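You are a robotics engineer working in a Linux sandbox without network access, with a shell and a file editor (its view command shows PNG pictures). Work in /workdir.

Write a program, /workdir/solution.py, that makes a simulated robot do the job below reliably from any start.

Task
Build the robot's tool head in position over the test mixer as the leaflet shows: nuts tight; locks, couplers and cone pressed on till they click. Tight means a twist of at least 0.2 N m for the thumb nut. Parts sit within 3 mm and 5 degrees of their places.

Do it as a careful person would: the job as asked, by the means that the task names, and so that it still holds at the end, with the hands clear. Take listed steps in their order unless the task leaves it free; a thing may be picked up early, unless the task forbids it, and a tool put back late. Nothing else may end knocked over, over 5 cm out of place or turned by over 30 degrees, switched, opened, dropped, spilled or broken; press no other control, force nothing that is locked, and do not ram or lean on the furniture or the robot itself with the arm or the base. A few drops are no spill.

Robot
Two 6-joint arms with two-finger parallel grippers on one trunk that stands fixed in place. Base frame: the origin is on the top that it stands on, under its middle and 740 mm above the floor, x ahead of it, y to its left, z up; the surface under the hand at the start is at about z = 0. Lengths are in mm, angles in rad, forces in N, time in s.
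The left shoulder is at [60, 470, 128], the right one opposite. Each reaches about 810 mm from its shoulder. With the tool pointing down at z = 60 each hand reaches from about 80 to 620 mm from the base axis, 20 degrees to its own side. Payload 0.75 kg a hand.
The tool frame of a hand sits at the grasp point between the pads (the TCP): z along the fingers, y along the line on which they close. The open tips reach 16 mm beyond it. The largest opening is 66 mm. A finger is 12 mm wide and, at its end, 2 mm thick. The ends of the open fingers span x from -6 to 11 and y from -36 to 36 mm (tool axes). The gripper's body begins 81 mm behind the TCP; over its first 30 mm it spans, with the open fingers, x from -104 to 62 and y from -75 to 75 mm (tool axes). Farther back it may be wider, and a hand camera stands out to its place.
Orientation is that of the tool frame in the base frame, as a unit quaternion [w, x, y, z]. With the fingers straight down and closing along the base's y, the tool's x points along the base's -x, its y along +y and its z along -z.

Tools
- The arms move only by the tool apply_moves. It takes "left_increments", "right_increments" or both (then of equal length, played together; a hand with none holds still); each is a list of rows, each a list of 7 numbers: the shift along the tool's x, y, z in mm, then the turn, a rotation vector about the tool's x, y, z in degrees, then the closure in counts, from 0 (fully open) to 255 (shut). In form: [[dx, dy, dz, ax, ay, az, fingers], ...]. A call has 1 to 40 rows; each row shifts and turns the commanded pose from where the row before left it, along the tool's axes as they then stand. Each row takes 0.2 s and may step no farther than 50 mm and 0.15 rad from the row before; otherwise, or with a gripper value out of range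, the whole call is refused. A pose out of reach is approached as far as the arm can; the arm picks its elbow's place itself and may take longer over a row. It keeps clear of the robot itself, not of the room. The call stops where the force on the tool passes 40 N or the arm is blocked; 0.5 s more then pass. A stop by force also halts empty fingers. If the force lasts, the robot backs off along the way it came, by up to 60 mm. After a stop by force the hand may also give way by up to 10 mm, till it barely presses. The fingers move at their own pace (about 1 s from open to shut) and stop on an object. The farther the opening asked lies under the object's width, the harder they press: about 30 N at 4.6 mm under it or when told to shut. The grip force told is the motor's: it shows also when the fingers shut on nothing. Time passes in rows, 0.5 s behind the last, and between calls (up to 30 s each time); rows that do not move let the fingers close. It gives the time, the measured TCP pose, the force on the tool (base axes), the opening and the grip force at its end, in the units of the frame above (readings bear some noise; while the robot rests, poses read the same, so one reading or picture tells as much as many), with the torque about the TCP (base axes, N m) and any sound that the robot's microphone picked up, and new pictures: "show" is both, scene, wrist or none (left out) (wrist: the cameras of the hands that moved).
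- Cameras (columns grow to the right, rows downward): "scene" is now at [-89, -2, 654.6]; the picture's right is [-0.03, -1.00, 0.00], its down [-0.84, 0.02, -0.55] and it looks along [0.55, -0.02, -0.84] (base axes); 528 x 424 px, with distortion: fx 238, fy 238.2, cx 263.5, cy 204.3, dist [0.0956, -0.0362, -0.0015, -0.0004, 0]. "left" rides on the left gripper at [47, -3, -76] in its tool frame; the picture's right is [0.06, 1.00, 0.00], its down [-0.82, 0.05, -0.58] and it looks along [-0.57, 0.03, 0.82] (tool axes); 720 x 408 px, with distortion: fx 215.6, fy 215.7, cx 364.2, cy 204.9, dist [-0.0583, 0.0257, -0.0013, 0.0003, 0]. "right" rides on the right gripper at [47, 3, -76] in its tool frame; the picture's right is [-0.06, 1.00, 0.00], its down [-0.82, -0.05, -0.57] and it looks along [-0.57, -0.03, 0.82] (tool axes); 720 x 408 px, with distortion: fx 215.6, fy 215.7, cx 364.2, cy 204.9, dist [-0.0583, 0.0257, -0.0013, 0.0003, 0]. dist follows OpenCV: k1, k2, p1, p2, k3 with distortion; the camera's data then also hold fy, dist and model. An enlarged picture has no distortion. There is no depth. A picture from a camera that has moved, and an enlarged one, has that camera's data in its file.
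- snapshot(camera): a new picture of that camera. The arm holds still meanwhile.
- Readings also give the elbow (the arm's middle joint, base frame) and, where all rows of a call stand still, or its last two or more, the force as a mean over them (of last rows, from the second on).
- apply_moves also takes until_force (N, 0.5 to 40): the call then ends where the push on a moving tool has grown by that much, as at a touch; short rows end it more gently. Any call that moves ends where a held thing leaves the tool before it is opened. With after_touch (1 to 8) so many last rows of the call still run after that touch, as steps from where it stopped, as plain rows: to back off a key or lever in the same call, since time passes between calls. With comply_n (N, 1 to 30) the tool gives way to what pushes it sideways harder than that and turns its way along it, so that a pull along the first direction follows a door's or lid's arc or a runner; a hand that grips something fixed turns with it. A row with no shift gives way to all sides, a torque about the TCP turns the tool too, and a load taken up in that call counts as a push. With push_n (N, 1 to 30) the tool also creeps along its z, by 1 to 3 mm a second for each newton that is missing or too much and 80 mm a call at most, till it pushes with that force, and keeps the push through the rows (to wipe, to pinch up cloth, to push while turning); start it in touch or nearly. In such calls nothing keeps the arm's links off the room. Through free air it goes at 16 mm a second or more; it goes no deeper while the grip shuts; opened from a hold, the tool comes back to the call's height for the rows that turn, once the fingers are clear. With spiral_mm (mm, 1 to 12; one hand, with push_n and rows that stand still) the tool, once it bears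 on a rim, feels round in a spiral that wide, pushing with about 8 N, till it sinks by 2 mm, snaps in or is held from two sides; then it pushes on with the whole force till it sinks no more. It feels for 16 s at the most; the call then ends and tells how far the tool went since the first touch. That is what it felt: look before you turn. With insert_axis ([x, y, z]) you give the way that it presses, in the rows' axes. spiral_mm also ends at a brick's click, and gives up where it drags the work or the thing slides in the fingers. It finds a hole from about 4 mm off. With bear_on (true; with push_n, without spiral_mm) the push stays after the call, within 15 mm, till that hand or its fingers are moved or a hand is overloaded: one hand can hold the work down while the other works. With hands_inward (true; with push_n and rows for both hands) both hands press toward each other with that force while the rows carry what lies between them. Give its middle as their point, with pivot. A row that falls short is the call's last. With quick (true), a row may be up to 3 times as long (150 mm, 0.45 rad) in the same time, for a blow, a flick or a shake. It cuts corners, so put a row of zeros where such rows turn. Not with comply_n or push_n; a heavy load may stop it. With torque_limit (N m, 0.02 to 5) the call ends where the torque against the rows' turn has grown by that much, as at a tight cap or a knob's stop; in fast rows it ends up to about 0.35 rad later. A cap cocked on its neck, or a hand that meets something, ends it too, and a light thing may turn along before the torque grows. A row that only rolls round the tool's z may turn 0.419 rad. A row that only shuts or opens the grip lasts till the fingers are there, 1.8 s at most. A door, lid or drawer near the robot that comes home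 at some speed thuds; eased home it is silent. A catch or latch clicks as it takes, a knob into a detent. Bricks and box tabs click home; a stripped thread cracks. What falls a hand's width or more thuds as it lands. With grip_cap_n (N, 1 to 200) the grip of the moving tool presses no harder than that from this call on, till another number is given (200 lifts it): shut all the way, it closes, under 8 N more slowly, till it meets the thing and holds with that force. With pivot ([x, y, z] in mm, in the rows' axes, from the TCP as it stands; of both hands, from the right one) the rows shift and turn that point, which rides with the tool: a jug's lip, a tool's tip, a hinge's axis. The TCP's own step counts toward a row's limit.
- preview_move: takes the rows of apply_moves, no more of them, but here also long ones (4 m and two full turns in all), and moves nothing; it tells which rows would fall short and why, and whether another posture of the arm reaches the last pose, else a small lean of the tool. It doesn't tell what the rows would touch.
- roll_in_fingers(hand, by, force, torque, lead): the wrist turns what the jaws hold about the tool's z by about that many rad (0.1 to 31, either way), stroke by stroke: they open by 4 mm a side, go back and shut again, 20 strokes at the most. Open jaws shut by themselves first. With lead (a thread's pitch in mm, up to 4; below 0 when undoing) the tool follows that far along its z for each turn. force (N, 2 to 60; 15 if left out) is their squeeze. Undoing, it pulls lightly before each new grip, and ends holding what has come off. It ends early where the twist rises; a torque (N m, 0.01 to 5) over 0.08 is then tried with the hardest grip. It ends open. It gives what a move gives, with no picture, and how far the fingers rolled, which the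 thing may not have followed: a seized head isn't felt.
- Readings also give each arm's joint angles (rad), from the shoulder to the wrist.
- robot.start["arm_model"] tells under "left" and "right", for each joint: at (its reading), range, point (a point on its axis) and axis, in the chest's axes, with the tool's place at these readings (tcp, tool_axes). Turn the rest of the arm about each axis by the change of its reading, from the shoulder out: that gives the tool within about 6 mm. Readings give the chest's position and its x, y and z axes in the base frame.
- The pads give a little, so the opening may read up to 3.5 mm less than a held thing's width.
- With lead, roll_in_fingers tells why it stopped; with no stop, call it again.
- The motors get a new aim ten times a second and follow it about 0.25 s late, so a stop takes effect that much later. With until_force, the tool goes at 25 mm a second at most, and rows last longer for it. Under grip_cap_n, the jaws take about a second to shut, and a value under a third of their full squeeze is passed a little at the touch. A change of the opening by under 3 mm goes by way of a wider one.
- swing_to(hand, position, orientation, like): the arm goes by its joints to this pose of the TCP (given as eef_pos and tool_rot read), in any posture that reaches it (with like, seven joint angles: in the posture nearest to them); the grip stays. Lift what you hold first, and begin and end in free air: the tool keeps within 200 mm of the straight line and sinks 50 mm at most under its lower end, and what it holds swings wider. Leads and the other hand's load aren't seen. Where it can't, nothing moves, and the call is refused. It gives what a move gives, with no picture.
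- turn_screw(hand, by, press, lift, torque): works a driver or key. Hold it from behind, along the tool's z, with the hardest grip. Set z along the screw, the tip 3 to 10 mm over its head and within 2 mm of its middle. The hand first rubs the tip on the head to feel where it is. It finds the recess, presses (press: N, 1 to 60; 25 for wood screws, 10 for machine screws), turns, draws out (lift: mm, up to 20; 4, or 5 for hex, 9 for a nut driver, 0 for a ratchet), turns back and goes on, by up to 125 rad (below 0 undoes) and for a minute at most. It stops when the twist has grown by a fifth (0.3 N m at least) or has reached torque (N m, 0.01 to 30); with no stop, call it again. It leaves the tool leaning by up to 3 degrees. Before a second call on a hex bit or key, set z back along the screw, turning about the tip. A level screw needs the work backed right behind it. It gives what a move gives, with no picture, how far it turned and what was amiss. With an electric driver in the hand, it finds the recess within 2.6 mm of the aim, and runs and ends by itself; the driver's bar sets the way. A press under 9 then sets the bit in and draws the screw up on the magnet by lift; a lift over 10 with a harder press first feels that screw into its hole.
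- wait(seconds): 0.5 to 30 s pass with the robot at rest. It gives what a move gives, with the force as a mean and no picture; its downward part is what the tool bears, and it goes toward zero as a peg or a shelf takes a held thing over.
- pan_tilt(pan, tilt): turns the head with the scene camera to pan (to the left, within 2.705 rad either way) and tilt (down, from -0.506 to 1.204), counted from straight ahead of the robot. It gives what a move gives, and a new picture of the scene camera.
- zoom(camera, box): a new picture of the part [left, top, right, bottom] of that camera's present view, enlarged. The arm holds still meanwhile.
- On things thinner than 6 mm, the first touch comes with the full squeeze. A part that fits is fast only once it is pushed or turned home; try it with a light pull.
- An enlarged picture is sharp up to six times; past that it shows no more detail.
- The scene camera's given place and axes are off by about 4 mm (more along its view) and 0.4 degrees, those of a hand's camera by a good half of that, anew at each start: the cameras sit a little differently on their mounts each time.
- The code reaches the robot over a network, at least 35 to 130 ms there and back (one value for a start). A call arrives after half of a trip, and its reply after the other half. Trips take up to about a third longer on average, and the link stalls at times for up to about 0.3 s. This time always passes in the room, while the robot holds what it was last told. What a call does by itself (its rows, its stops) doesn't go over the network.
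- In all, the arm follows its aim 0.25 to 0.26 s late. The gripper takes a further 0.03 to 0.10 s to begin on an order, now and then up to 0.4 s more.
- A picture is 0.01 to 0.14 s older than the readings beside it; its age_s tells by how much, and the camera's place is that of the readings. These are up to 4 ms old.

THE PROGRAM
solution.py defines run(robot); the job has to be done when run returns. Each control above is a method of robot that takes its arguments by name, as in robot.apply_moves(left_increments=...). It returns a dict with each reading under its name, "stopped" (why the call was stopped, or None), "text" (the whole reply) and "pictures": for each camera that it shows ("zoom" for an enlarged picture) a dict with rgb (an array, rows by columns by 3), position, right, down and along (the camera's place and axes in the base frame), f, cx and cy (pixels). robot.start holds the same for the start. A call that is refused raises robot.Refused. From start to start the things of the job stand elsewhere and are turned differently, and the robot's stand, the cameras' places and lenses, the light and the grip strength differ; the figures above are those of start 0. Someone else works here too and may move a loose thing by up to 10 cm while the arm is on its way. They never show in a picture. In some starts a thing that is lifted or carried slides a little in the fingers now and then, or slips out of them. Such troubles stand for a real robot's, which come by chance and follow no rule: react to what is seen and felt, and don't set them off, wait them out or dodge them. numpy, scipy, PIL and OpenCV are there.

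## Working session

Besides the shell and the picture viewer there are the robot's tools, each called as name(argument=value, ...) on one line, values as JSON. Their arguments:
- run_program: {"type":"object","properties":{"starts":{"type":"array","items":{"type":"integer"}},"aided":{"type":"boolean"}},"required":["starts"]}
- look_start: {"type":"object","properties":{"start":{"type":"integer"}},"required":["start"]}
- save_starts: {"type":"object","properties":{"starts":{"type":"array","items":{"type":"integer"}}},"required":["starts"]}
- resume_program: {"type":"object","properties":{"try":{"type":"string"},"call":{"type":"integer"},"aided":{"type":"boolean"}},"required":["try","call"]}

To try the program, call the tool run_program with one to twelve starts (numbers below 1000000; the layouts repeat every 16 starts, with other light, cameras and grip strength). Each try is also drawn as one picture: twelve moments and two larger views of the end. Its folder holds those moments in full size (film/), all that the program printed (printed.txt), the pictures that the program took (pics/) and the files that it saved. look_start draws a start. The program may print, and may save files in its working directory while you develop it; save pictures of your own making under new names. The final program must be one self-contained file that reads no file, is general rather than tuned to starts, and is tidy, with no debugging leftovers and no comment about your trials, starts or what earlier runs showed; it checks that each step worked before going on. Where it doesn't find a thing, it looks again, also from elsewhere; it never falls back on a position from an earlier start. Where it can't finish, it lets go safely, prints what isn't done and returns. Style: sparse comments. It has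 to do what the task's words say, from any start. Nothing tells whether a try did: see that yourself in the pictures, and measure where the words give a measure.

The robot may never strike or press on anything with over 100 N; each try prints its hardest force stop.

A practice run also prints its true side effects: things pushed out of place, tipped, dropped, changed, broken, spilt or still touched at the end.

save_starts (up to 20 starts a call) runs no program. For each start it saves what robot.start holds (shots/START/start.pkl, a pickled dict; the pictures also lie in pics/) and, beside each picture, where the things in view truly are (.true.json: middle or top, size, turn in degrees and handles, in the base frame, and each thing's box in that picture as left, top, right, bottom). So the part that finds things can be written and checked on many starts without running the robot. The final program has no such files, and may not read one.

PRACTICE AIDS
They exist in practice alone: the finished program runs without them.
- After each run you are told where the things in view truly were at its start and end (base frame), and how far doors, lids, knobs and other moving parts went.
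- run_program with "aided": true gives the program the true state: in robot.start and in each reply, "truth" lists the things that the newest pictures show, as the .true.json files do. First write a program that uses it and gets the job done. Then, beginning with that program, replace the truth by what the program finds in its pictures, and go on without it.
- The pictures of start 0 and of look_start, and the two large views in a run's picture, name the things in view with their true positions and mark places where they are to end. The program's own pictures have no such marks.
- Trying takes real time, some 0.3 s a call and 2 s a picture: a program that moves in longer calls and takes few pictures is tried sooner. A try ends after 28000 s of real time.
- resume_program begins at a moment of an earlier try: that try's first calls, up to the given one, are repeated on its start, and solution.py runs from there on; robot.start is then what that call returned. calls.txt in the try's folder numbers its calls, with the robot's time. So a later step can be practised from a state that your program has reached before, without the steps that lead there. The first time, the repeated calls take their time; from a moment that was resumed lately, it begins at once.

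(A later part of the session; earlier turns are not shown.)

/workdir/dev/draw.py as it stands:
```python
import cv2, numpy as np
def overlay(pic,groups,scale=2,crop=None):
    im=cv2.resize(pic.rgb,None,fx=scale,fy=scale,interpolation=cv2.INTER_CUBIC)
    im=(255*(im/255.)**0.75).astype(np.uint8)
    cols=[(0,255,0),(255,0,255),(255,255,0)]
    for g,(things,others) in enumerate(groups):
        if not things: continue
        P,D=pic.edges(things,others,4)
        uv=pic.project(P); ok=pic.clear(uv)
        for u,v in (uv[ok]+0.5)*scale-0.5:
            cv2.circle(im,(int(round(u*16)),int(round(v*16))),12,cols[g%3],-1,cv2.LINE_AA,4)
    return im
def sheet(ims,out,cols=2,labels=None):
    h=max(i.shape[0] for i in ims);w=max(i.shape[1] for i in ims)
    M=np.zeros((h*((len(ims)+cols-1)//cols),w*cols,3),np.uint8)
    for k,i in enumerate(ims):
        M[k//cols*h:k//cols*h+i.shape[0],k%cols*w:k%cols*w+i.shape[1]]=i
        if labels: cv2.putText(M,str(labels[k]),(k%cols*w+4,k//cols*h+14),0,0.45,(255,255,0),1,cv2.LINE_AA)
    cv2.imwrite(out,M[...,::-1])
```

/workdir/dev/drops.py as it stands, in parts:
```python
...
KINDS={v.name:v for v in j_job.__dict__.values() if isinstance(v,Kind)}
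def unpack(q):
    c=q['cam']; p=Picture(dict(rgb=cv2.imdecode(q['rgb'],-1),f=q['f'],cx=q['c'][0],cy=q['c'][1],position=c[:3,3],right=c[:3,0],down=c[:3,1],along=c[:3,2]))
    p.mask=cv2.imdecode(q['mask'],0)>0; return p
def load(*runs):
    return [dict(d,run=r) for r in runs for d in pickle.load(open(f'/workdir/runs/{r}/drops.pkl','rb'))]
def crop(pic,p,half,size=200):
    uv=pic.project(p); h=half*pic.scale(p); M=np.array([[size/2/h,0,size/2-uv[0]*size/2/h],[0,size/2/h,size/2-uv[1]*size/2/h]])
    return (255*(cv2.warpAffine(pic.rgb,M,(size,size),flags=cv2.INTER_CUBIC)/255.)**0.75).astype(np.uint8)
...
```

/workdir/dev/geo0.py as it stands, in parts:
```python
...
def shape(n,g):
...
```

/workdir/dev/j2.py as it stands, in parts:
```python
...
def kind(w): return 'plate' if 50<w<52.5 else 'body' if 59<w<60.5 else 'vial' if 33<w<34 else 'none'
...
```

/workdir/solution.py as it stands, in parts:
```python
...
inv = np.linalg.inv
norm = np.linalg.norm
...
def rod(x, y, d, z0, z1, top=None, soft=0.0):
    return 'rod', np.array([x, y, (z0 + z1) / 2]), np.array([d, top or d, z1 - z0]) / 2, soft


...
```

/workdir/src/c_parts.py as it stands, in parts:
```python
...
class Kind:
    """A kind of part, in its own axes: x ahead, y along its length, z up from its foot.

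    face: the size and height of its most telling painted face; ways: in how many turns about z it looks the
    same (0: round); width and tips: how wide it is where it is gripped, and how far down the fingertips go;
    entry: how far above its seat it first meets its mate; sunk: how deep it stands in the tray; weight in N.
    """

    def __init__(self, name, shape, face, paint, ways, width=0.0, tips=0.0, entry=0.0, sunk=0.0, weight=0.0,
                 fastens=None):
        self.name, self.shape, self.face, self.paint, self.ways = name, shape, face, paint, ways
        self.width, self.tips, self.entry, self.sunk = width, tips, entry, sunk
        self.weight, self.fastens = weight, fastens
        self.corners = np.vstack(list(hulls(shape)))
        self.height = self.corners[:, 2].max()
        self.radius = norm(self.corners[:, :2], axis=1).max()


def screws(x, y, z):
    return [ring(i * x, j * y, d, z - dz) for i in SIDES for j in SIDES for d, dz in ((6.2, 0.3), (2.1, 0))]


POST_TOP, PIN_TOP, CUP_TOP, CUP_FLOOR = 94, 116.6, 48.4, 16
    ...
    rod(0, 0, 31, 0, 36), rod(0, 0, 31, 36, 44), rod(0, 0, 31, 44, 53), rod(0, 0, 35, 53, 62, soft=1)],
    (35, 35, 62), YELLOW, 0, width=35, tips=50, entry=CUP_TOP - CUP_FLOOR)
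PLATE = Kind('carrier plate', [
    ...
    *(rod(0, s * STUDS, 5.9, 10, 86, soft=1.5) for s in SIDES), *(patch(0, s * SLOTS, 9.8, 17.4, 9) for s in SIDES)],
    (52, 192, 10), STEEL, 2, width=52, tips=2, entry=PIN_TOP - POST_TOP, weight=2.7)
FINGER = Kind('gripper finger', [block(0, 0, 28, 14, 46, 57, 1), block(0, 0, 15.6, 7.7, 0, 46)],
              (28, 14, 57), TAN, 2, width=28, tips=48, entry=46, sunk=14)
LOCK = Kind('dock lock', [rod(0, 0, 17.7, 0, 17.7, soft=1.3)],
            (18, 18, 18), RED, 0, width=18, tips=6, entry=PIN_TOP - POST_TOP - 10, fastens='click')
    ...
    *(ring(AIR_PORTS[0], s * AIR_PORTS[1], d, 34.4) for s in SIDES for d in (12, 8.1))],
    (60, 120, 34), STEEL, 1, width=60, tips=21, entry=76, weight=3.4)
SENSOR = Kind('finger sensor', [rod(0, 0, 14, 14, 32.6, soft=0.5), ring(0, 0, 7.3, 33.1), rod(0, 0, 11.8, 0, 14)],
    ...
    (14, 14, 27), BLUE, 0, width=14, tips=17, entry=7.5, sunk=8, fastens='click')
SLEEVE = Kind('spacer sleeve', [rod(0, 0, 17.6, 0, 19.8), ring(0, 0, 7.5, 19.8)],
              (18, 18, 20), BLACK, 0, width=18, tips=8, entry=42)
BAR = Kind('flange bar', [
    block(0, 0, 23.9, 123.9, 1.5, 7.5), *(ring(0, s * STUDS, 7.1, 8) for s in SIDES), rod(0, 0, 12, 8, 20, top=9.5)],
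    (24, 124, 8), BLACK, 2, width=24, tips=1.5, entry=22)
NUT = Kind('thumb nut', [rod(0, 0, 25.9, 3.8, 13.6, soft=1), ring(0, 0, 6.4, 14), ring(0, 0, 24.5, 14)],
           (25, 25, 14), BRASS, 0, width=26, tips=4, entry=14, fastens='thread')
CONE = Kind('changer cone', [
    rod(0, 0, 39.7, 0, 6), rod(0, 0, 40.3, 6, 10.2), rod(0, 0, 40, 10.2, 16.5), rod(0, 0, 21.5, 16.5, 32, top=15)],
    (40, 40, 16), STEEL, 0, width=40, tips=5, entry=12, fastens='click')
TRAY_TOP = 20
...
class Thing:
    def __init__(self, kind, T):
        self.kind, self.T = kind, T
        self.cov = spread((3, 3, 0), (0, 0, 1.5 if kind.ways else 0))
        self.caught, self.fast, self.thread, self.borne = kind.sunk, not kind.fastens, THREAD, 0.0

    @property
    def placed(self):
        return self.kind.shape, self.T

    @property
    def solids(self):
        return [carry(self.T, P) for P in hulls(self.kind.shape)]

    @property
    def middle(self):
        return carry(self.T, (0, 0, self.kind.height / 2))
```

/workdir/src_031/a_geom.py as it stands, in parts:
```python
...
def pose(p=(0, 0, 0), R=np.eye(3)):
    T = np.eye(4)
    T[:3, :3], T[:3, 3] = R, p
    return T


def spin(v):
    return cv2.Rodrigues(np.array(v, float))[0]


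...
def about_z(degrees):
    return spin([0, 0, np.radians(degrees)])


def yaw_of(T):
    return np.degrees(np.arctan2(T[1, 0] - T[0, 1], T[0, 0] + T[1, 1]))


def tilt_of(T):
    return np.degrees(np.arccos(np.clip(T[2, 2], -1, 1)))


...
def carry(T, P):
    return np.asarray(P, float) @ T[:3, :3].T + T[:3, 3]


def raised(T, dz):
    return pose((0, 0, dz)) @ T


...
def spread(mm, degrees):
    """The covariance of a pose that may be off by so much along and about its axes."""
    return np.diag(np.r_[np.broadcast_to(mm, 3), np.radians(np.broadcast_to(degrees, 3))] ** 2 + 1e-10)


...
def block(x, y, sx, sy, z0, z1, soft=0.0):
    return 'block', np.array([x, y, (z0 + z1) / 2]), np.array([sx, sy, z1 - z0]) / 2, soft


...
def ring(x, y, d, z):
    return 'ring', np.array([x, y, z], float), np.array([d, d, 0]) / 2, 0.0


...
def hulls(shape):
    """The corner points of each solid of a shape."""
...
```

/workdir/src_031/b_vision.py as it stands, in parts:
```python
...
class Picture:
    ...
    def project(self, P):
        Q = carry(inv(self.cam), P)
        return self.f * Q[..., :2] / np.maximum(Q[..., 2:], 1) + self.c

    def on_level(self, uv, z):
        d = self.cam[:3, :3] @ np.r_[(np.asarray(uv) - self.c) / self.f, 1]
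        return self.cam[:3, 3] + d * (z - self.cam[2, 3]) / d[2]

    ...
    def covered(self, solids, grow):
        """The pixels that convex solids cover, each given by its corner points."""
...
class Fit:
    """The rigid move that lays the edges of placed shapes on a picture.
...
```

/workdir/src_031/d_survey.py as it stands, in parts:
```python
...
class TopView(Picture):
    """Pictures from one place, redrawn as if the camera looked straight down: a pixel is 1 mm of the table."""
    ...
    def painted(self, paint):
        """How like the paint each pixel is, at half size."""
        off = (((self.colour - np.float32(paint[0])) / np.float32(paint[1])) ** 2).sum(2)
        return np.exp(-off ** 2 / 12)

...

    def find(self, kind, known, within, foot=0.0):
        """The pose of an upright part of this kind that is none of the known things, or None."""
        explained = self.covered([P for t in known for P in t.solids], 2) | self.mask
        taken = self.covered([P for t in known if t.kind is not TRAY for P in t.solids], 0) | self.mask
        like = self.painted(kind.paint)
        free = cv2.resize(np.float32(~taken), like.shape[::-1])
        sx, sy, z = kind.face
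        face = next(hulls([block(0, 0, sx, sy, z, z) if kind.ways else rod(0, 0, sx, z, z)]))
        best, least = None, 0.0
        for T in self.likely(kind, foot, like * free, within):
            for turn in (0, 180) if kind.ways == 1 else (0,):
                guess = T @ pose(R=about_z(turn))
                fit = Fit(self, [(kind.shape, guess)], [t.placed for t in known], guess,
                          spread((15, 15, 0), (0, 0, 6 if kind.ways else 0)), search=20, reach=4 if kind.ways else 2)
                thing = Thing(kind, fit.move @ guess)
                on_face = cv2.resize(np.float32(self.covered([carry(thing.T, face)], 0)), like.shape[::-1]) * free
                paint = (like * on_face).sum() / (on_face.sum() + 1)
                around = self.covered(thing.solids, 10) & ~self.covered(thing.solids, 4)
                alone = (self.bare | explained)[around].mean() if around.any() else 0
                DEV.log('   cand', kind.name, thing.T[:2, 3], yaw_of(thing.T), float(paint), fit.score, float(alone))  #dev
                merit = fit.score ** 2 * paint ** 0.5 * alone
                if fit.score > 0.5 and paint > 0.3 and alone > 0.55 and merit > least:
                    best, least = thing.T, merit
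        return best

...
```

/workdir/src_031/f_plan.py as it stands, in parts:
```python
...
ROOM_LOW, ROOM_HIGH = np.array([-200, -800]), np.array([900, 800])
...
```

View /workdir/m.png

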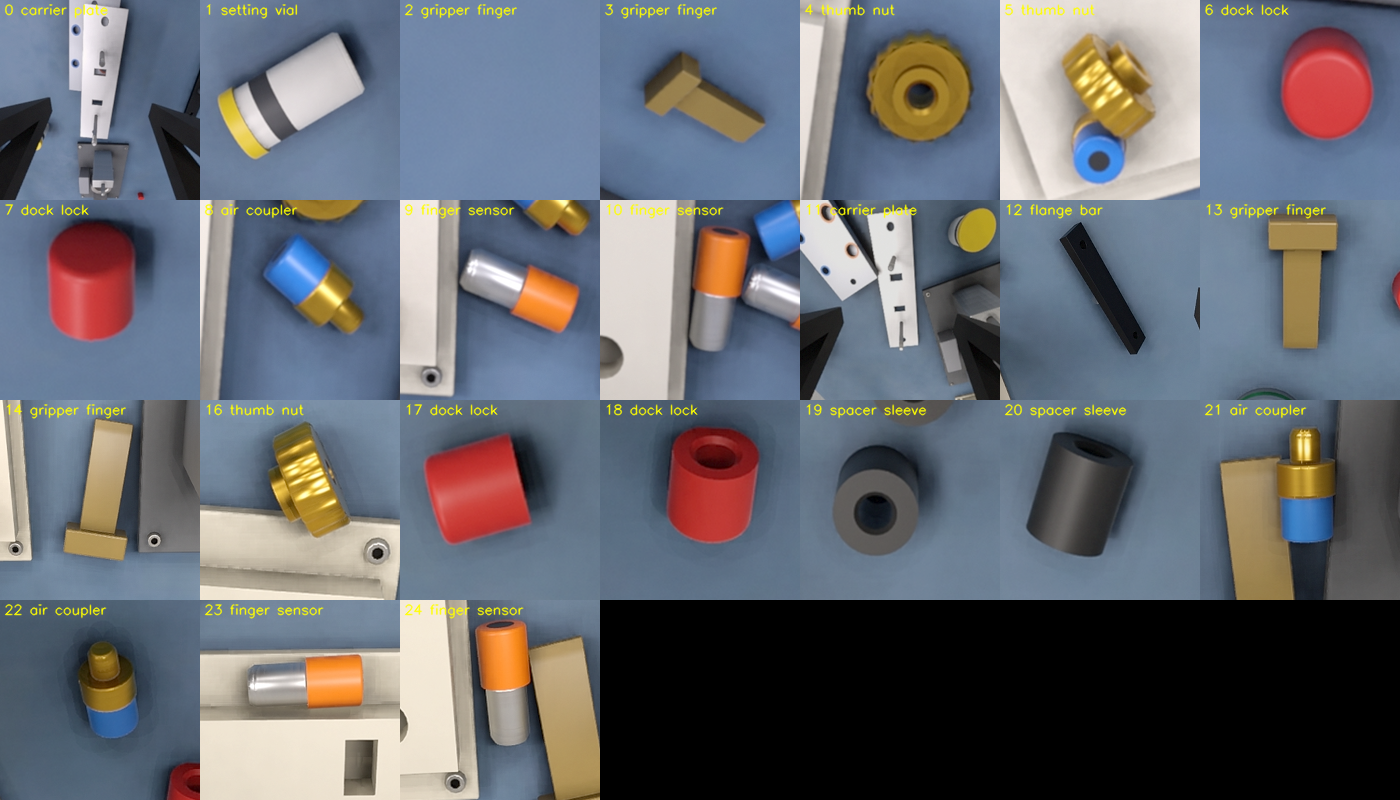

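```bash
cd /workdir; python3 - <<'E'
import re
def sub(f,a,b,n=1):
    s=open(f).read(); assert s.count(a)>=1,(f,a); open(f,'w').write(s.replace(a,b) if n==0 else s.replace(a,b,n))
f='src/c_parts.py'
sub(f,'''    entry: how far above its seat it first meets its mate; sunk: how deep it stands in the tray; weight in N.
    """
''','''    entry: how far above its seat it first meets its mate; sunk: how deep it stands in the tray; weight in N;
    falls: the turns about x and y, in degrees, in which it can come to lie.
    """
''')
sub(f,"                 fastens=None):","                 fastens=None, falls=((0, 90), (0, 180))):")
sub(f,'''        self.radius = norm(self.corners[:, :2], axis=1).max()
''','''        self.radius = norm(self.corners[:, :2], axis=1).max()
        self.rests = [np.eye(4)]
        for turn in falls:
            T = pose(R=spin(np.radians([*turn, 0]))) @ pose((0, 0, -self.height / 2))
            self.rests.append(raised(T, -carry(T, self.corners)[:, 2].min()))
''')
sub(f,"entry=CUP_TOP - CUP_FLOOR)","entry=CUP_TOP - CUP_FLOOR, falls=((0, 87), (0, 180)))")
sub(f,"entry=PIN_TOP - POST_TOP, weight=2.7)","entry=PIN_TOP - POST_TOP, weight=2.7, falls=((0, 90), (0, 107)))")
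sub(f,"entry=46, sunk=14)","entry=46, sunk=14, falls=((86, 0), (0, 82), (0, 180)))")
sub(f,"[rod(0, 0, 17.7, 0, 17.7, soft=1.3)],","[rod(0, 0, 17.7, 0, 17.7, soft=1.3), ring(0, 0, 11, 0)],")
sub(f,"entry=76, weight=3.4)","entry=76, weight=3.4,\n    falls=((0, 90), (0, -90), (90, 0), (-90, 0), (0, 180)))")
sub(f,"[rod(0, 0, 17.6, 0, 19.8), ring(0, 0, 7.5, 19.8)],","[rod(0, 0, 17.6, 0, 19.8), ring(0, 0, 7.5, 19.8), ring(0, 0, 7.5, 0)],")
sub(f,"tips=8, entry=42)","tips=8, entry=42, falls=((0, 90),))")
sub(f,"tips=1.5, entry=22)","tips=1.5, entry=22, falls=((0, 90), (0, 120), (0, 180)))")
sub(f,'''NUT = Kind('thumb nut', [rod(0, 0, 25.9, 3.8, 13.6, soft=1), ring(0, 0, 6.4, 14), ring(0, 0, 24.5, 14)],
           (25''','''NUT = Kind('thumb nut', [
    rod(0, 0, 25.9, 3.8, 13.6, soft=1), ring(0, 0, 6.4, 14), ring(0, 0, 24.5, 14), rod(0, 0, 13.8, 0, 4), ring(0, 0, 7, 0)],
    (25''')
sub(f,"entry=12, fastens='click')","entry=12, fastens='click', falls=((0, 90), (0, 129)))")
sub(f,"self.cov = spread((3, 3, 0), (0, 0, 1.5 if kind.ways else 0))","self.cov = spread((3, 3, 0), (0, 0, 1.5 if kind.ways or self.toppled else 0))")
sub(f,'''    @property
    def placed(self):''','''    @property
    def toppled(self):
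        return tilt_of(self.T) > 40

    @property
    def placed(self):''')
f='src/d_survey.py'
sub(f,'''    def find(self, kind, known, within, foot=0.0):''','''    def blots(self, kind, known, within):
        """Where there are patches of the kind's paint that no known thing accounts for, the likeliest first."""
        taken = self.covered([P for t in known for P in t.solids if P[:, 2].max() > TRAY_TOP or t.kind.width], 2) | self.mask
        like = self.painted(kind.paint)
        like = cv2.blur(like * cv2.resize(np.float32(~taken), like.shape[::-1]), (3, 3))
        count, labels, stats, centres = cv2.connectedComponentsWithStats(np.uint8(like > 0.35))
        misfit = np.abs(np.log(stats[:, 4] / (0.2 * kind.face[0] * kind.face[1])))
        order = sorted((i for i in range(1, count) if misfit[i] < 2), key=lambda i: misfit[i] - 4 * like[labels == i].mean())
        places = [self.on_level(2 * centres[i] + 0.5, min(kind.face[0], 30) / 2) for i in order]
        return [p for p in places if within(p)][:3]

    def find(self, kind, known, within, foot=0.0):''')
open(f,'a').write('''

def lie_of(kind, point, first, second, others):
    """The pose, upright or fallen, in which a part near the point fits two close pictures best, or None."""

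    def fitted(pic, T, prior, **how):
        fit = Fit(pic, [(kind.shape, T)], others, pose(carry(T, (0, 0, kind.height / 2))), prior, **how)
        return fit.move @ T, fit.score, (fit.score - 0.35) * fit.count

    size = max(kind.radius, kind.height / 2)
    guesses = [pose((*point[:2], 0), about_z(yaw)) @ rest for rest in kind.rests
               for yaw in (range(0, 360, 10 if size > 50 else 20) if kind.ways or abs(rest[2, 2]) < 0.9 else (0,))]
    found = [fitted(first, T, spread((20, 20, 0), (0, 0, 8)), search=18 + 0.5 * size, reach=2 + 0.05 * size) for T in guesses]
    ray = np.r_[point - first.cam[:3, 3], 0, 0, 0]
    near = spread(1.5, (2, 2, 3))
    best, most = None, 0.0
    for T, _, _ in sorted(found, key=lambda f: -f[2])[:10]:
        T, score, merit = fitted(second, T, near + 12 ** 2 * np.outer(ray, ray) / (ray @ ray), search=22, reach=2)
        T, again, more = fitted(first, T, near, search=4)
        DEV.log('   lie', kind.name, float(tilt_of(T)), T[:3, 3], T[:3, 2], score, again, merit + more)  #dev
        if min(score, again) > 0.45 and merit + more > most:
            best, most = T, merit + more
    return best
''')
E
cat > dev/lie_test.py <<'E'
from drops import *
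D=load('032_start0','032_start3'); sel=[int(a) for a in sys.argv[1:]] or range(len(D))
ims=[];lab=[]
for i in sel:
    d=D[i]; k=KINDS[d['name']]; p=d['p']
    if p[2]<0 or len(d['views'])<2: continue
    known=[Thing(KINDS[n],T) for n,T in d['things'] if n in KINDS]
    top=TopView([unpack(q) for q in d['head']],ROOM_LOW,ROOM_HIGH)
    B=top.blots(k,known,on_table); hit=[j for j,b in enumerate(B) if norm(b[:2]-p[:2])<20+max(k.radius,k.height/2)*0.6]
    t0=time.process_time(); V=[unpack(q) for q in d['views']]
    pt=B[hit[0]] if hit else np.r_[p[:2],8]
    others=[t.placed for t in known if norm(t.T[:2,3]-p[:2])<100+t.kind.radius]
    T=lie_of(k,pt,*V,others)
    print(i,k.name,'blots',len(B),'hit',hit,(pt-p)[:2],'| tilt',d['truth']['tilt'],None if T is None else (round(tilt_of(T)),carry(T,(0,0,k.height/2))-p),round(time.process_time()-t0),'s',flush=True)
    for v in V:
        if T is not None: v.rgb=draw.overlay(v,[([(k.shape,T)],others)],1)
        ims.append(crop(v,p,max(k.radius,k.height/2)*1.3+8,170)); lab.append(str(i))
draw.sheet(ims,'/workdir/m.png',8,lab)
E
export MALLOC_TRIM_THRESHOLD_=1000000000 MALLOC_MMAP_THRESHOLD_=1000000000; cd dev; python3 lie_test.py
```

```text
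0 carrier plate blots 3 hit [0] [ 19.3 -16. ] | tilt 0 (0, array([-3.1,  5.1, -1.2])) 6 s
1 setting vial blots 1 hit [0] [-25.8   2.1] | tilt 87 (88, array([-1.9,  4.4,  2.4])) 2 s
3 gripper finger blots 3 hit [0] [-3.5  1.7] | tilt 86 (86, array([ 0.3,  5.5, -0.4])) 4 s
4 thumb nut blots 2 hit [0] [-5.6  6.1] | tilt 180 (2, array([-3. ,  4.6, -7.1])) 2 s
5 thumb nut blots 2 hit [] [0. 0.] | tilt 90 (91, array([-2.5,  5. , -3.2])) 1 s
6 dock lock blots 1 hit [0] [-1.5  4.3] | tilt 0 (2, array([-4.6,  4.6,  2.1])) 1 s
7 dock lock blots 2 hit [1] [-3.9  4.5] | tilt 90 (92, array([-2.8,  5. , -0.3])) 1 s
8 air coupler blots 1 hit [0] [-5.7 -2.7] | tilt 90 (90, array([-2.8,  4.2, -2.1])) 2 s
9 finger sensor blots 3 hit [0] [ 0.5 12.7] | tilt 90 (88, array([-4.7,  5. ,  3.9])) 2 s
10 finger sensor blots 3 hit [1] [-7.7  4.6] | tilt 90 (88, array([-3.4, 28.3,  7.1])) 2 s
11 carrier plate blots 3 hit [0] [-6.6 -5. ] | tilt 0 (0, array([-4.2, -0.1,  0.6])) 6 s
12 flange bar blots 3 hit [0] [-9.4  5.4] | tilt 122 (121, array([-5.1,  3. ,  0.9])) 8 s
13 gripper finger blots 3 hit [] [0. 0.] | tilt 86 (86, array([-6.2,  3. ,  4.1])) 4 s
14 gripper finger blots 3 hit [] [0. 0.] | tilt 86 (85, array([-5.8,  1.3,  3.4])) 4 s
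16 thumb nut blots 3 hit [1] [ 0.4 -1.4] | tilt 90 (91, array([-4.2,  0.4,  0.3])) 2 s
17 dock lock blots 3 hit [0] [-5.8 -0.7] | tilt 87 (89, array([-5.3,  2.5,  5. ])) 1 s
19 spacer sleeve blots 3 hit [0] [-5.4 -2.2] | tilt 180 (0, array([-4.7,  2.1,  3.9])) 1 s
20 spacer sleeve blots 3 hit [1] [-5.9 -2.3] | tilt 90 (90, array([-4.6,  1.8,  0.8])) 2 s
21 air coupler blots 1 hit [0] [ 9.2 -5.1] | tilt 82 (87, array([-5.6,  1.1,  3.6])) 2 s
22 air coupler blots 2 hit [0] [12.4  0.4] | tilt 95 (86, array([ 12.6,   0.5, -21.1])) 2 s
23 finger sensor blots 3 hit [0] [-4.2  6.7] | tilt 90 (91, array([-5.9, -0.3,  7.5])) 1 s
24 finger sensor blots 3 hit [] [0. 0.] | tilt 90 (91, array([-4.8,  1.7,  2.2])) 1 s
```

View /workdir/m.png

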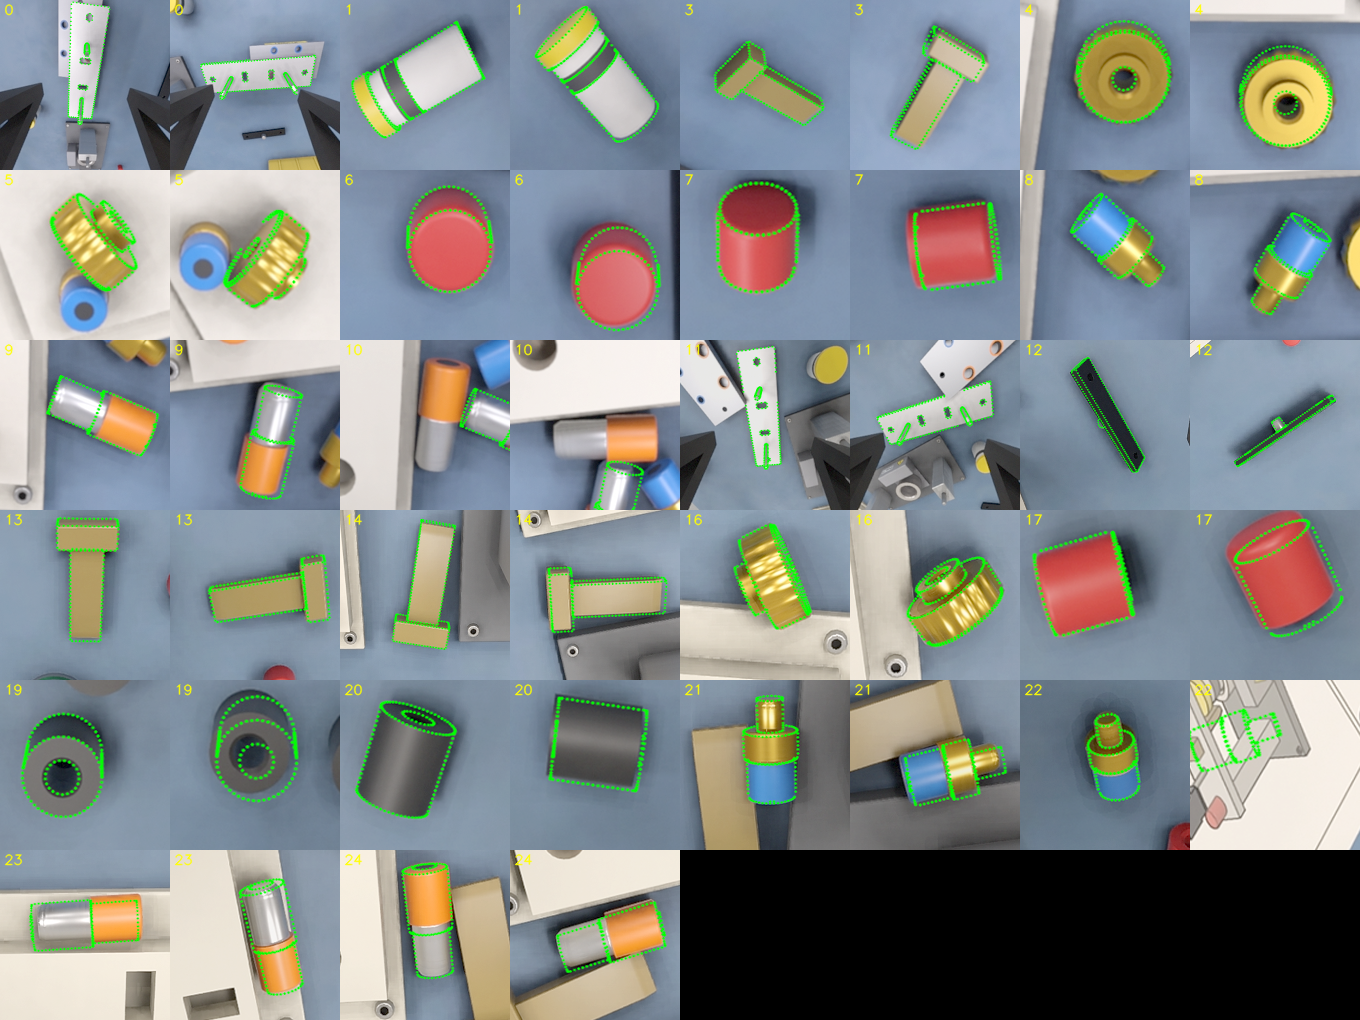

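```bash
cd /workdir; python3 - <<'E'
s=open('src/d_survey.py').read()
s=s[:s.index('def lie_of')]+'''def ground(p, others):
    """The height of the highest flat top at a place."""
    return max([0.0] + [carry(T, c)[2] + h[2] for shape, T in others for kind, c, h, _ in shape
                        if kind == 'block' and (abs(carry(inv(T), p) - c) < h)[:2].all()])


def lie_of(kind, point, pictures, others):
    """The pose, upright or fallen, in which a part near the point fits close pictures best, or None."""
    middle, size = (0, 0, kind.height / 2), max(kind.radius, kind.height / 2)
    painted = next(hulls([block(0, 0, 0.7 * kind.face[0], 0.7 * kind.face[1], kind.tips, kind.face[2])]))
    tops = [TopView([pic], point[:2] - 2 * size - 60, point[:2] + 2 * size + 60) for pic in pictures]
    likes = [cv2.resize(top.painted(kind.paint), top.size) for top in tops]

    def fitted(k, T, degrees):
        fit = Fit(pictures[k], [(kind.shape, T)], others, pose(carry(T, middle)), spread((20, 20, 4), degrees),
                  search=20 + 0.5 * size, reach=2 + 0.05 * size)
        on_paint = tops[k].covered([carry(fit.move @ T, painted)], 0)
        paint = likes[k][on_paint].sum() / (on_paint.sum() + 1)
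        return max(0.0, fit.score - 0.45) * fit.count ** 0.5 * min(paint, 0.3), fit.score, k, fit.move @ T

    guesses = [pose((*point[:2], 0), about_z(yaw)) @ rest for rest in kind.rests
               for yaw in (range(0, 360, 12 if size > 50 else 20) if kind.ways or abs(rest[2, 2]) < 0.9 else (0,))]
    found = sorted((fitted(k, T, (0, 0, 8)) for k in range(len(pictures)) for T in guesses), key=lambda f: -f[0])
    fits = max(([fitted(k, f[3], 2) for k in range(len(pictures))] for f in found[:12]), key=lambda fs: sum(f[0] for f in fs))
    DEV.log('   lie', kind.name, *[f'{f[0]:.2f}/{f[1]:.2f}/{tilt_of(f[3]):.0f}' for f in fits])  #dev
    fits = sorted((f for f in fits if f[0] and f[1] > 0.55), key=lambda f: -f[0])
    if not fits:
        return None
    T = fits[0][3]
    rest = min(kind.rests, key=lambda rest: norm(rest[2, :3] - T[2, :3]) if kind.ways else abs(rest[2, 2] - T[2, 2]))

    def sighted(z):
        z += carry(rest, middle)[2]
        return np.array([pictures[k].on_level(pictures[k].project(carry(P, middle)), z) for _, _, k, P in fits])

    foot = ground(min(map(sighted, range(0, 60, 2)), key=lambda P: np.ptp(P, axis=0).sum()).mean(0), others)
    return pose((*sighted(foot).mean(0)[:2], foot), about_z(yaw_of(T @ inv(rest)))) @ rest
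'''
s=s.replace("rest = min(kind.rests, key=lambda rest: norm(rest[2, :3] - T[2, :3]) if kind.ways else abs(rest[2, 2] - T[2, 2]))","rest = min(kind.rests, key=lambda rest: norm(rest[2, :3] - T[2, :3]))")
open('src/d_survey.py','w').write(s)
s=open('src/c_parts.py').read()
s=s.replace("rod(0, 0, 25.9, 3.8, 13.6, soft=1), ring(0, 0, 6.4, 14), ring(0, 0, 24.5, 14), rod(0, 0, 13.8, 0, 4), ring(0, 0, 7, 0)],","rod(0, 0, 25.9, 3.8, 13.6, soft=1), ring(0, 0, 6.4, 14), ring(0, 0, 24.5, 14),\n    rod(0, 0, 13.8, 0, 4), ring(0, 0, 7, 0), ring(0, 0, 24.5, 3.6)],")
open('src/c_parts.py','w').write(s)
s=open('dev/lie_test.py').read()
s=s.replace("lie_of(k,pt,*V,others)","lie_of(k,pt,V,others)").replace("or len(d['views'])<2","or len(d['views'])<1")
s=s.replace("ims=[];lab=[]","ims=[];lab=[]; DEV.log=lambda *a: print(*a,end=' || ')")
open('dev/lie_test.py','w').write(s)
E
export MALLOC_TRIM_THRESHOLD_=1000000000 MALLOC_MMAP_THRESHOLD_=1000000000; cd dev; python3 lie_test.py
```

```text
   lie carrier plate 0.68/0.65/1 0.87/0.69/1 || 0 carrier plate blots 3 hit [0] [ 19.3 -16. ] | tilt 0 (0, array([-3.4,  1.8, -0. ])) 10 s
   lie setting vial 1.12/0.70/86 1.10/0.70/89 || 1 setting vial blots 1 hit [0] [-25.8   2.1] | tilt 87 (87, array([-2.6,  4.1,  1.1])) 4 s
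   lie gripper finger 1.38/0.87/85 0.82/0.77/85 || 3 gripper finger blots 3 hit [0] [-3.5  1.7] | tilt 86 (86, array([-1.1,  4.5, -0.2])) 8 s
   lie thumb nut 1.26/0.73/178 1.14/0.69/179 || 4 thumb nut blots 2 hit [0] [-5.6  6.1] | tilt 180 (180, array([-3.6,  4.3, -0.2])) 4 s
   lie thumb nut 1.07/0.70/90 0.95/0.71/90 || 5 thumb nut blots 2 hit [] [0. 0.] | tilt 90 (90, array([-3.3,  4.9, -1. ])) 2 s
   lie dock lock 0.97/0.80/2 1.11/0.85/2 || 6 dock lock blots 1 hit [0] [-1.5  4.3] | tilt 0 (0, array([-3.7,  4.5, -0.2])) 3 s
   lie dock lock 0.92/0.82/92 0.88/0.76/88 || 7 dock lock blots 2 hit [1] [-3.9  4.5] | tilt 90 (90, array([-3.2,  4.5, -0.2])) 2 s
   lie air coupler 0.56/0.62/90 0.62/0.63/90 || 8 air coupler blots 1 hit [0] [-5.7 -2.7] | tilt 90 (90, array([-3.1,  4.1, -0.5])) 3 s
   lie finger sensor 0.62/0.63/89 0.37/0.57/89 || 9 finger sensor blots 3 hit [0] [ 0.5 12.7] | tilt 90 (90, array([-3.5,  5. ,  0. ])) 3 s
   lie finger sensor 0.42/0.58/91 0.48/0.60/90 || 10 finger sensor blots 3 hit [1] [-7.7  4.6] | tilt 90 (90, array([-4.3,  4.5,  0. ])) 3 s
   lie carrier plate 1.82/0.93/0 1.74/0.88/0 || 11 carrier plate blots 3 hit [0] [-6.6 -5. ] | tilt 0 (0, array([-4.7, -0.3,  0. ])) 11 s
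   lie flange bar 1.45/0.84/174 0.72/0.65/177 || 12 flange bar blots 3 hit [0] [-9.4  5.4] | tilt 122 (180, array([-5.1,  0.9,  1. ])) 13 s
   lie gripper finger 1.41/0.92/86 1.64/0.93/85 || 13 gripper finger blots 3 hit [] [0. 0.] | tilt 86 (86, array([-5.2,  3. , -0.2])) 8 s
   lie gripper finger 1.64/0.87/86 1.59/0.89/86 || 14 gripper finger blots 3 hit [] [0. 0.] | tilt 86 (86, array([-4.4,  1.3, -0.2])) 9 s
   lie thumb nut 0.97/0.67/91 1.24/0.72/90 || 16 thumb nut blots 3 hit [1] [ 0.4 -1.4] | tilt 90 (90, array([-3.9,  0.7, -0.1])) 4 s
   lie dock lock 0.95/0.76/88 0.51/0.62/90 || 17 dock lock blots 3 hit [0] [-5.8 -0.7] | tilt 87 (90, array([-4.9,  0.8, -0.2])) 3 s
   lie dock lock 1.19/0.83/90 || 18 dock lock blots 3 hit [0] [-4.5  2.3] | tilt 87 (90, array([-4.1,  3.4, -0.2])) 1 s
   lie spacer sleeve 1.25/0.86/0 1.04/0.81/0 || 19 spacer sleeve blots 3 hit [0] [-5.4 -2.2] | tilt 180 (0, array([-5.4,  0.9, -0.1])) 3 s
   lie spacer sleeve 1.34/0.87/90 1.44/0.91/91 || 20 spacer sleeve blots 3 hit [1] [-5.9 -2.3] | tilt 90 (90, array([-5.1,  1.5,  0.8])) 3 s
   lie air coupler 0.91/0.71/87 0.62/0.62/89 || 21 air coupler blots 1 hit [0] [ 9.2 -5.1] | tilt 82 (90, array([-4. ,  2.1, -4.5])) 3 s
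   lie air coupler 1.06/0.77/92 0.00/0.60/89 || 22 air coupler blots 2 hit [0] [12.4  0.4] | tilt 95 (90, array([  3.4, -12.4,  -0.5])) 3 s
   lie finger sensor 0.74/0.67/90 0.87/0.73/90 || 23 finger sensor blots 3 hit [0] [-4.2  6.7] | tilt 90 (90, array([-5. ,  4.3,  0. ])) 2 s
   lie finger sensor 0.66/0.65/91 0.57/0.63/91 || 24 finger sensor blots 3 hit [] [0. 0.] | tilt 90 (90, array([-4.3,  1.4, -0. ])) 3 s
```

View /workdir/m.png

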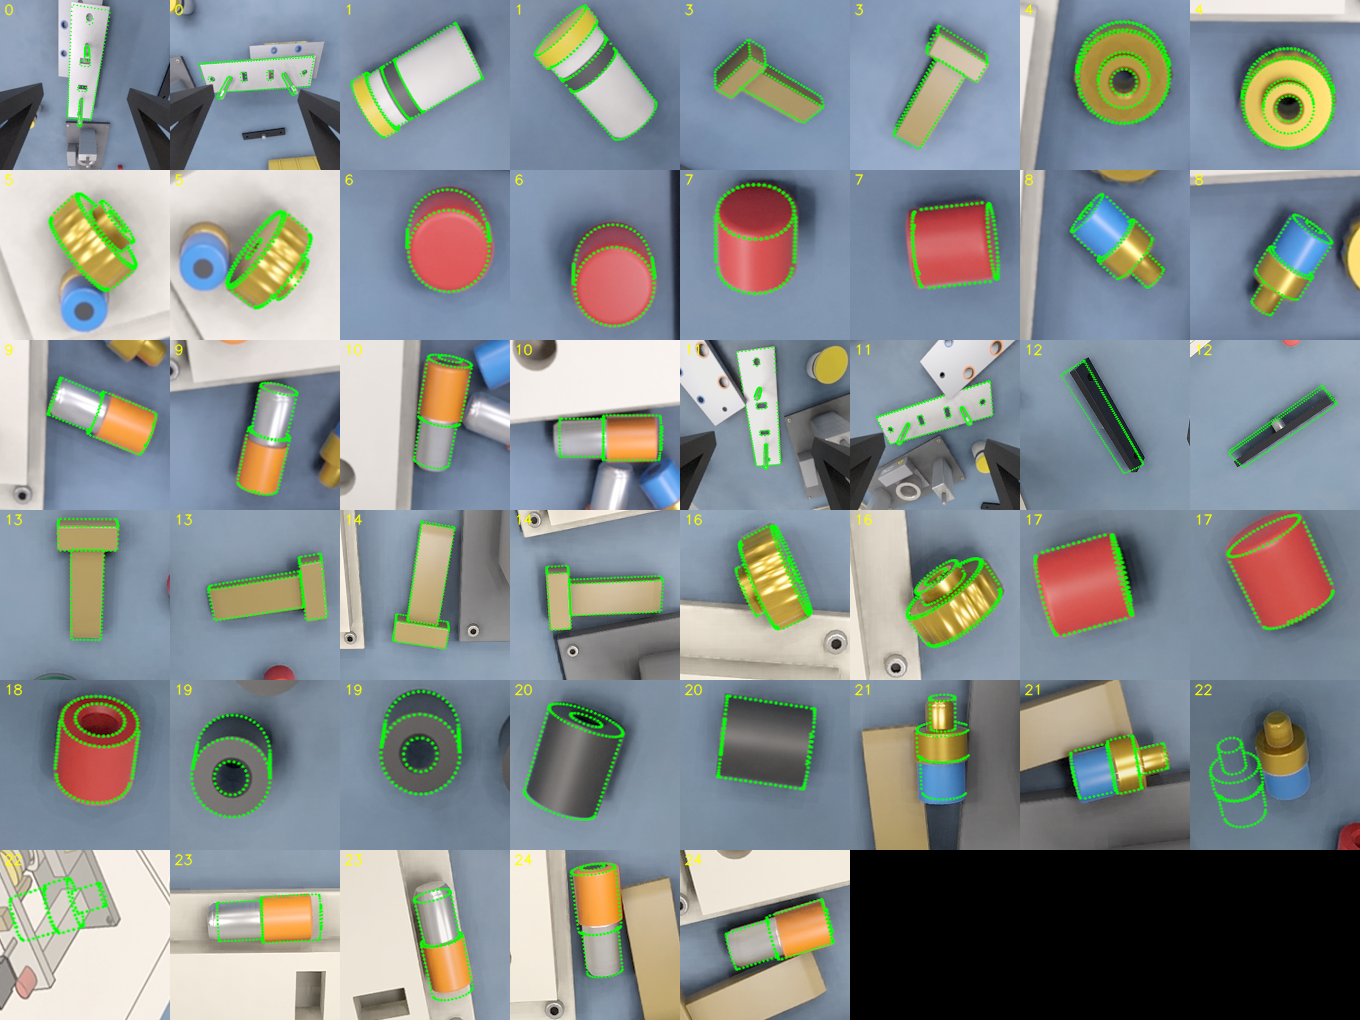

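```bash
cd /workdir; python3 - <<'E'
s=open('src/d_survey.py').read()
a=s.index("    guesses = [pose((*point[:2], 0)"); b=s.index("    T = fits[0][3]")
s=s[:a]+'''    views, lies = range(len(pictures)), []
    for rest in kind.rests:
        yaws = range(0, 360, 12 if size > 50 else 20) if kind.ways or abs(rest[2, 2]) < 0.9 else (0,)
        found = [fitted(k, pose((*point[:2], 0), about_z(yaw)) @ rest, (0, 0, 8)) for k in views for yaw in yaws]
        for *_, T in sorted(found, key=lambda f: -f[0])[:6]:
            lies.append((rest, [fitted(k, T, (1, 1, 3)) for k in views]))
    for rest in kind.rests: DEV.log('   lie', kind.name, *max(([f'{f[0]:.2f}/{f[1]:.2f}/{tilt_of(f[3]):.0f}' for f in fs] for r, fs in lies if r is rest), key=lambda x: sum(float(y[:4]) for y in x)))  #dev
    rest, fits = max(lies, key=lambda lie: sum(f[0] for f in lie[1]))
    fits = sorted((f for f in fits if f[0] > 0.3), key=lambda f: -f[0])
    if not fits:
        return None
'''+s[b:]
s=s.replace("    rest = min(kind.rests, key=lambda rest: norm(rest[2, :3] - T[2, :3]))\n","")
s=s.replace("    T = fits[0][3]\n","").replace("about_z(yaw_of(T @ inv(rest)))","about_z(yaw_of(fits[0][3] @ inv(rest)))")
s=s.replace("spread((20, 20, 4), degrees)","spread((20, 20, 2), degrees)")
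open('src/d_survey.py','w').write(s)
E
export MALLOC_TRIM_THRESHOLD_=1000000000 MALLOC_MMAP_THRESHOLD_=1000000000; cd dev; python3 lie_test.py 4 5 6 7 12 17 18 19 22 23 | sed 's/   lie [a-z]* [a-z]* //g'
cat > blot_test.py <<'E'
from drops import *
D=load('032_start0','032_start3'); ims=[]
for i in map(int,sys.argv[1:]):
    d=D[i]; k=KINDS[d['name']]; p=d['p']
    known=[Thing(KINDS[n],T) for n,T in d['things'] if n in KINDS]
    top=TopView([unpack(q) for q in d['head']],ROOM_LOW,ROOM_HIGH)
    print(i,p,[b[:2] for b in top.blots(k,known,on_table)])
    ims.append(crop(top,p,70,280)); top.rgb=np.uint8(255*np.dstack([cv2.resize(top.painted(k.paint),top.size)]*3)); ims.append(crop(top,p,70,280))
draw.sheet(ims,'/workdir/m.png',4)
E
python3 blot_test.py 5 13 14 24
```

```text
0.91/0.68/0 1.02/0.70/1 || 0.13/0.52/90 0.00/0.30/90 || 1.19/0.71/179 1.03/0.66/180 || 4 thumb nut blots 2 hit [0] [-5.6  6.1] | tilt 180 (180, array([-3.6,  4.4, -0.2])) 4 s
0.00/0.00/0 0.00/0.00/0 || 0.28/0.54/90 0.64/0.66/91 || 0.00/0.00/180 0.00/0.00/180 || 5 thumb nut blots 2 hit [] [0. 0.] | tilt 90 (90, array([-2.3,  5.4, -1. ])) 2 s
0.81/0.74/1 1.03/0.82/1 || 0.00/0.40/90 0.40/0.59/91 || 0.39/0.57/178 0.62/0.64/178 || 6 dock lock blots 1 hit [0] [-1.5  4.3] | tilt 0 (0, array([-3.8,  4.5, -0.2])) 3 s
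0.57/0.68/1 0.02/0.46/1 || 0.90/0.81/91 0.75/0.71/91 || 0.31/0.55/180 0.00/0.38/179 || 7 dock lock blots 2 hit [1] [-3.9  4.5] | tilt 90 (90, array([-3.3,  4.1, -0.2])) 2 s
0.74/0.63/1 0.51/0.58/1 || 0.97/0.71/93 0.32/0.53/91 || 1.11/0.74/120 0.75/0.64/119 || 1.24/0.78/178 0.59/0.62/179 || 12 flange bar blots 3 hit [0] [-9.4  5.4] | tilt 122 (120, array([-4.7,  3.7,  0.1])) 14 s
0.00/0.35/1 0.00/0.34/0 || 0.79/0.71/89 0.49/0.62/90 || 0.00/0.34/180 0.00/0.27/180 || 17 dock lock blots 3 hit [0] [-5.8 -0.7] | tilt 87 (90, array([-5. ,  0.8, -0.2])) 2 s
0.34/0.58/0 || 1.20/0.83/90 || 0.04/0.46/180 || 18 dock lock blots 3 hit [0] [-4.5  2.3] | tilt 87 (90, array([-4.1,  3.4, -0.2])) 1 s
1.26/0.86/0 1.03/0.80/0 || 0.14/0.49/90 0.00/0.33/91 || 19 spacer sleeve blots 3 hit [0] [-5.4 -2.2] | tilt 180 (0, array([-5.4,  0.9, -0.1])) 2 s
0.12/0.53/0 0.00/0.65/1 || 0.97/0.75/91 0.00/0.57/90 || 0.01/0.52/180 0.00/0.50/180 || 22 air coupler blots 2 hit [0] [12.4  0.4] | tilt 95 (90, array([-3.9,  2.9, -0.5])) 3 s
0.00/0.39/1 0.00/0.66/1 || 0.38/0.57/89 0.33/0.57/90 || 0.00/0.44/180 0.00/0.62/179 || 23 finger sensor blots 3 hit [0] [-4.2  6.7] | tilt 90 (90, array([-4.4,  3.4,  0. ])) 2 s
5 [ 308. -345.   34.] [array([ 258.4, -182.9]), array([111.8,  73.8])]
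13 [ 418. -340.    6.] [array([ 605.9, -338.7]), array([ 571.8, -539. ]), array([ 577.9, -596.4])]
14 [ 322. -226.    6.] [array([ 571.6, -538.8]), array([ 606.1, -338.8]), array([ 577.9, -596.3])]
24 [ 319. -250.    7.] [array([ 237.8, -295.3]), array([ 358.9, -231.8]), array([ 411.1, -337.2])]
```

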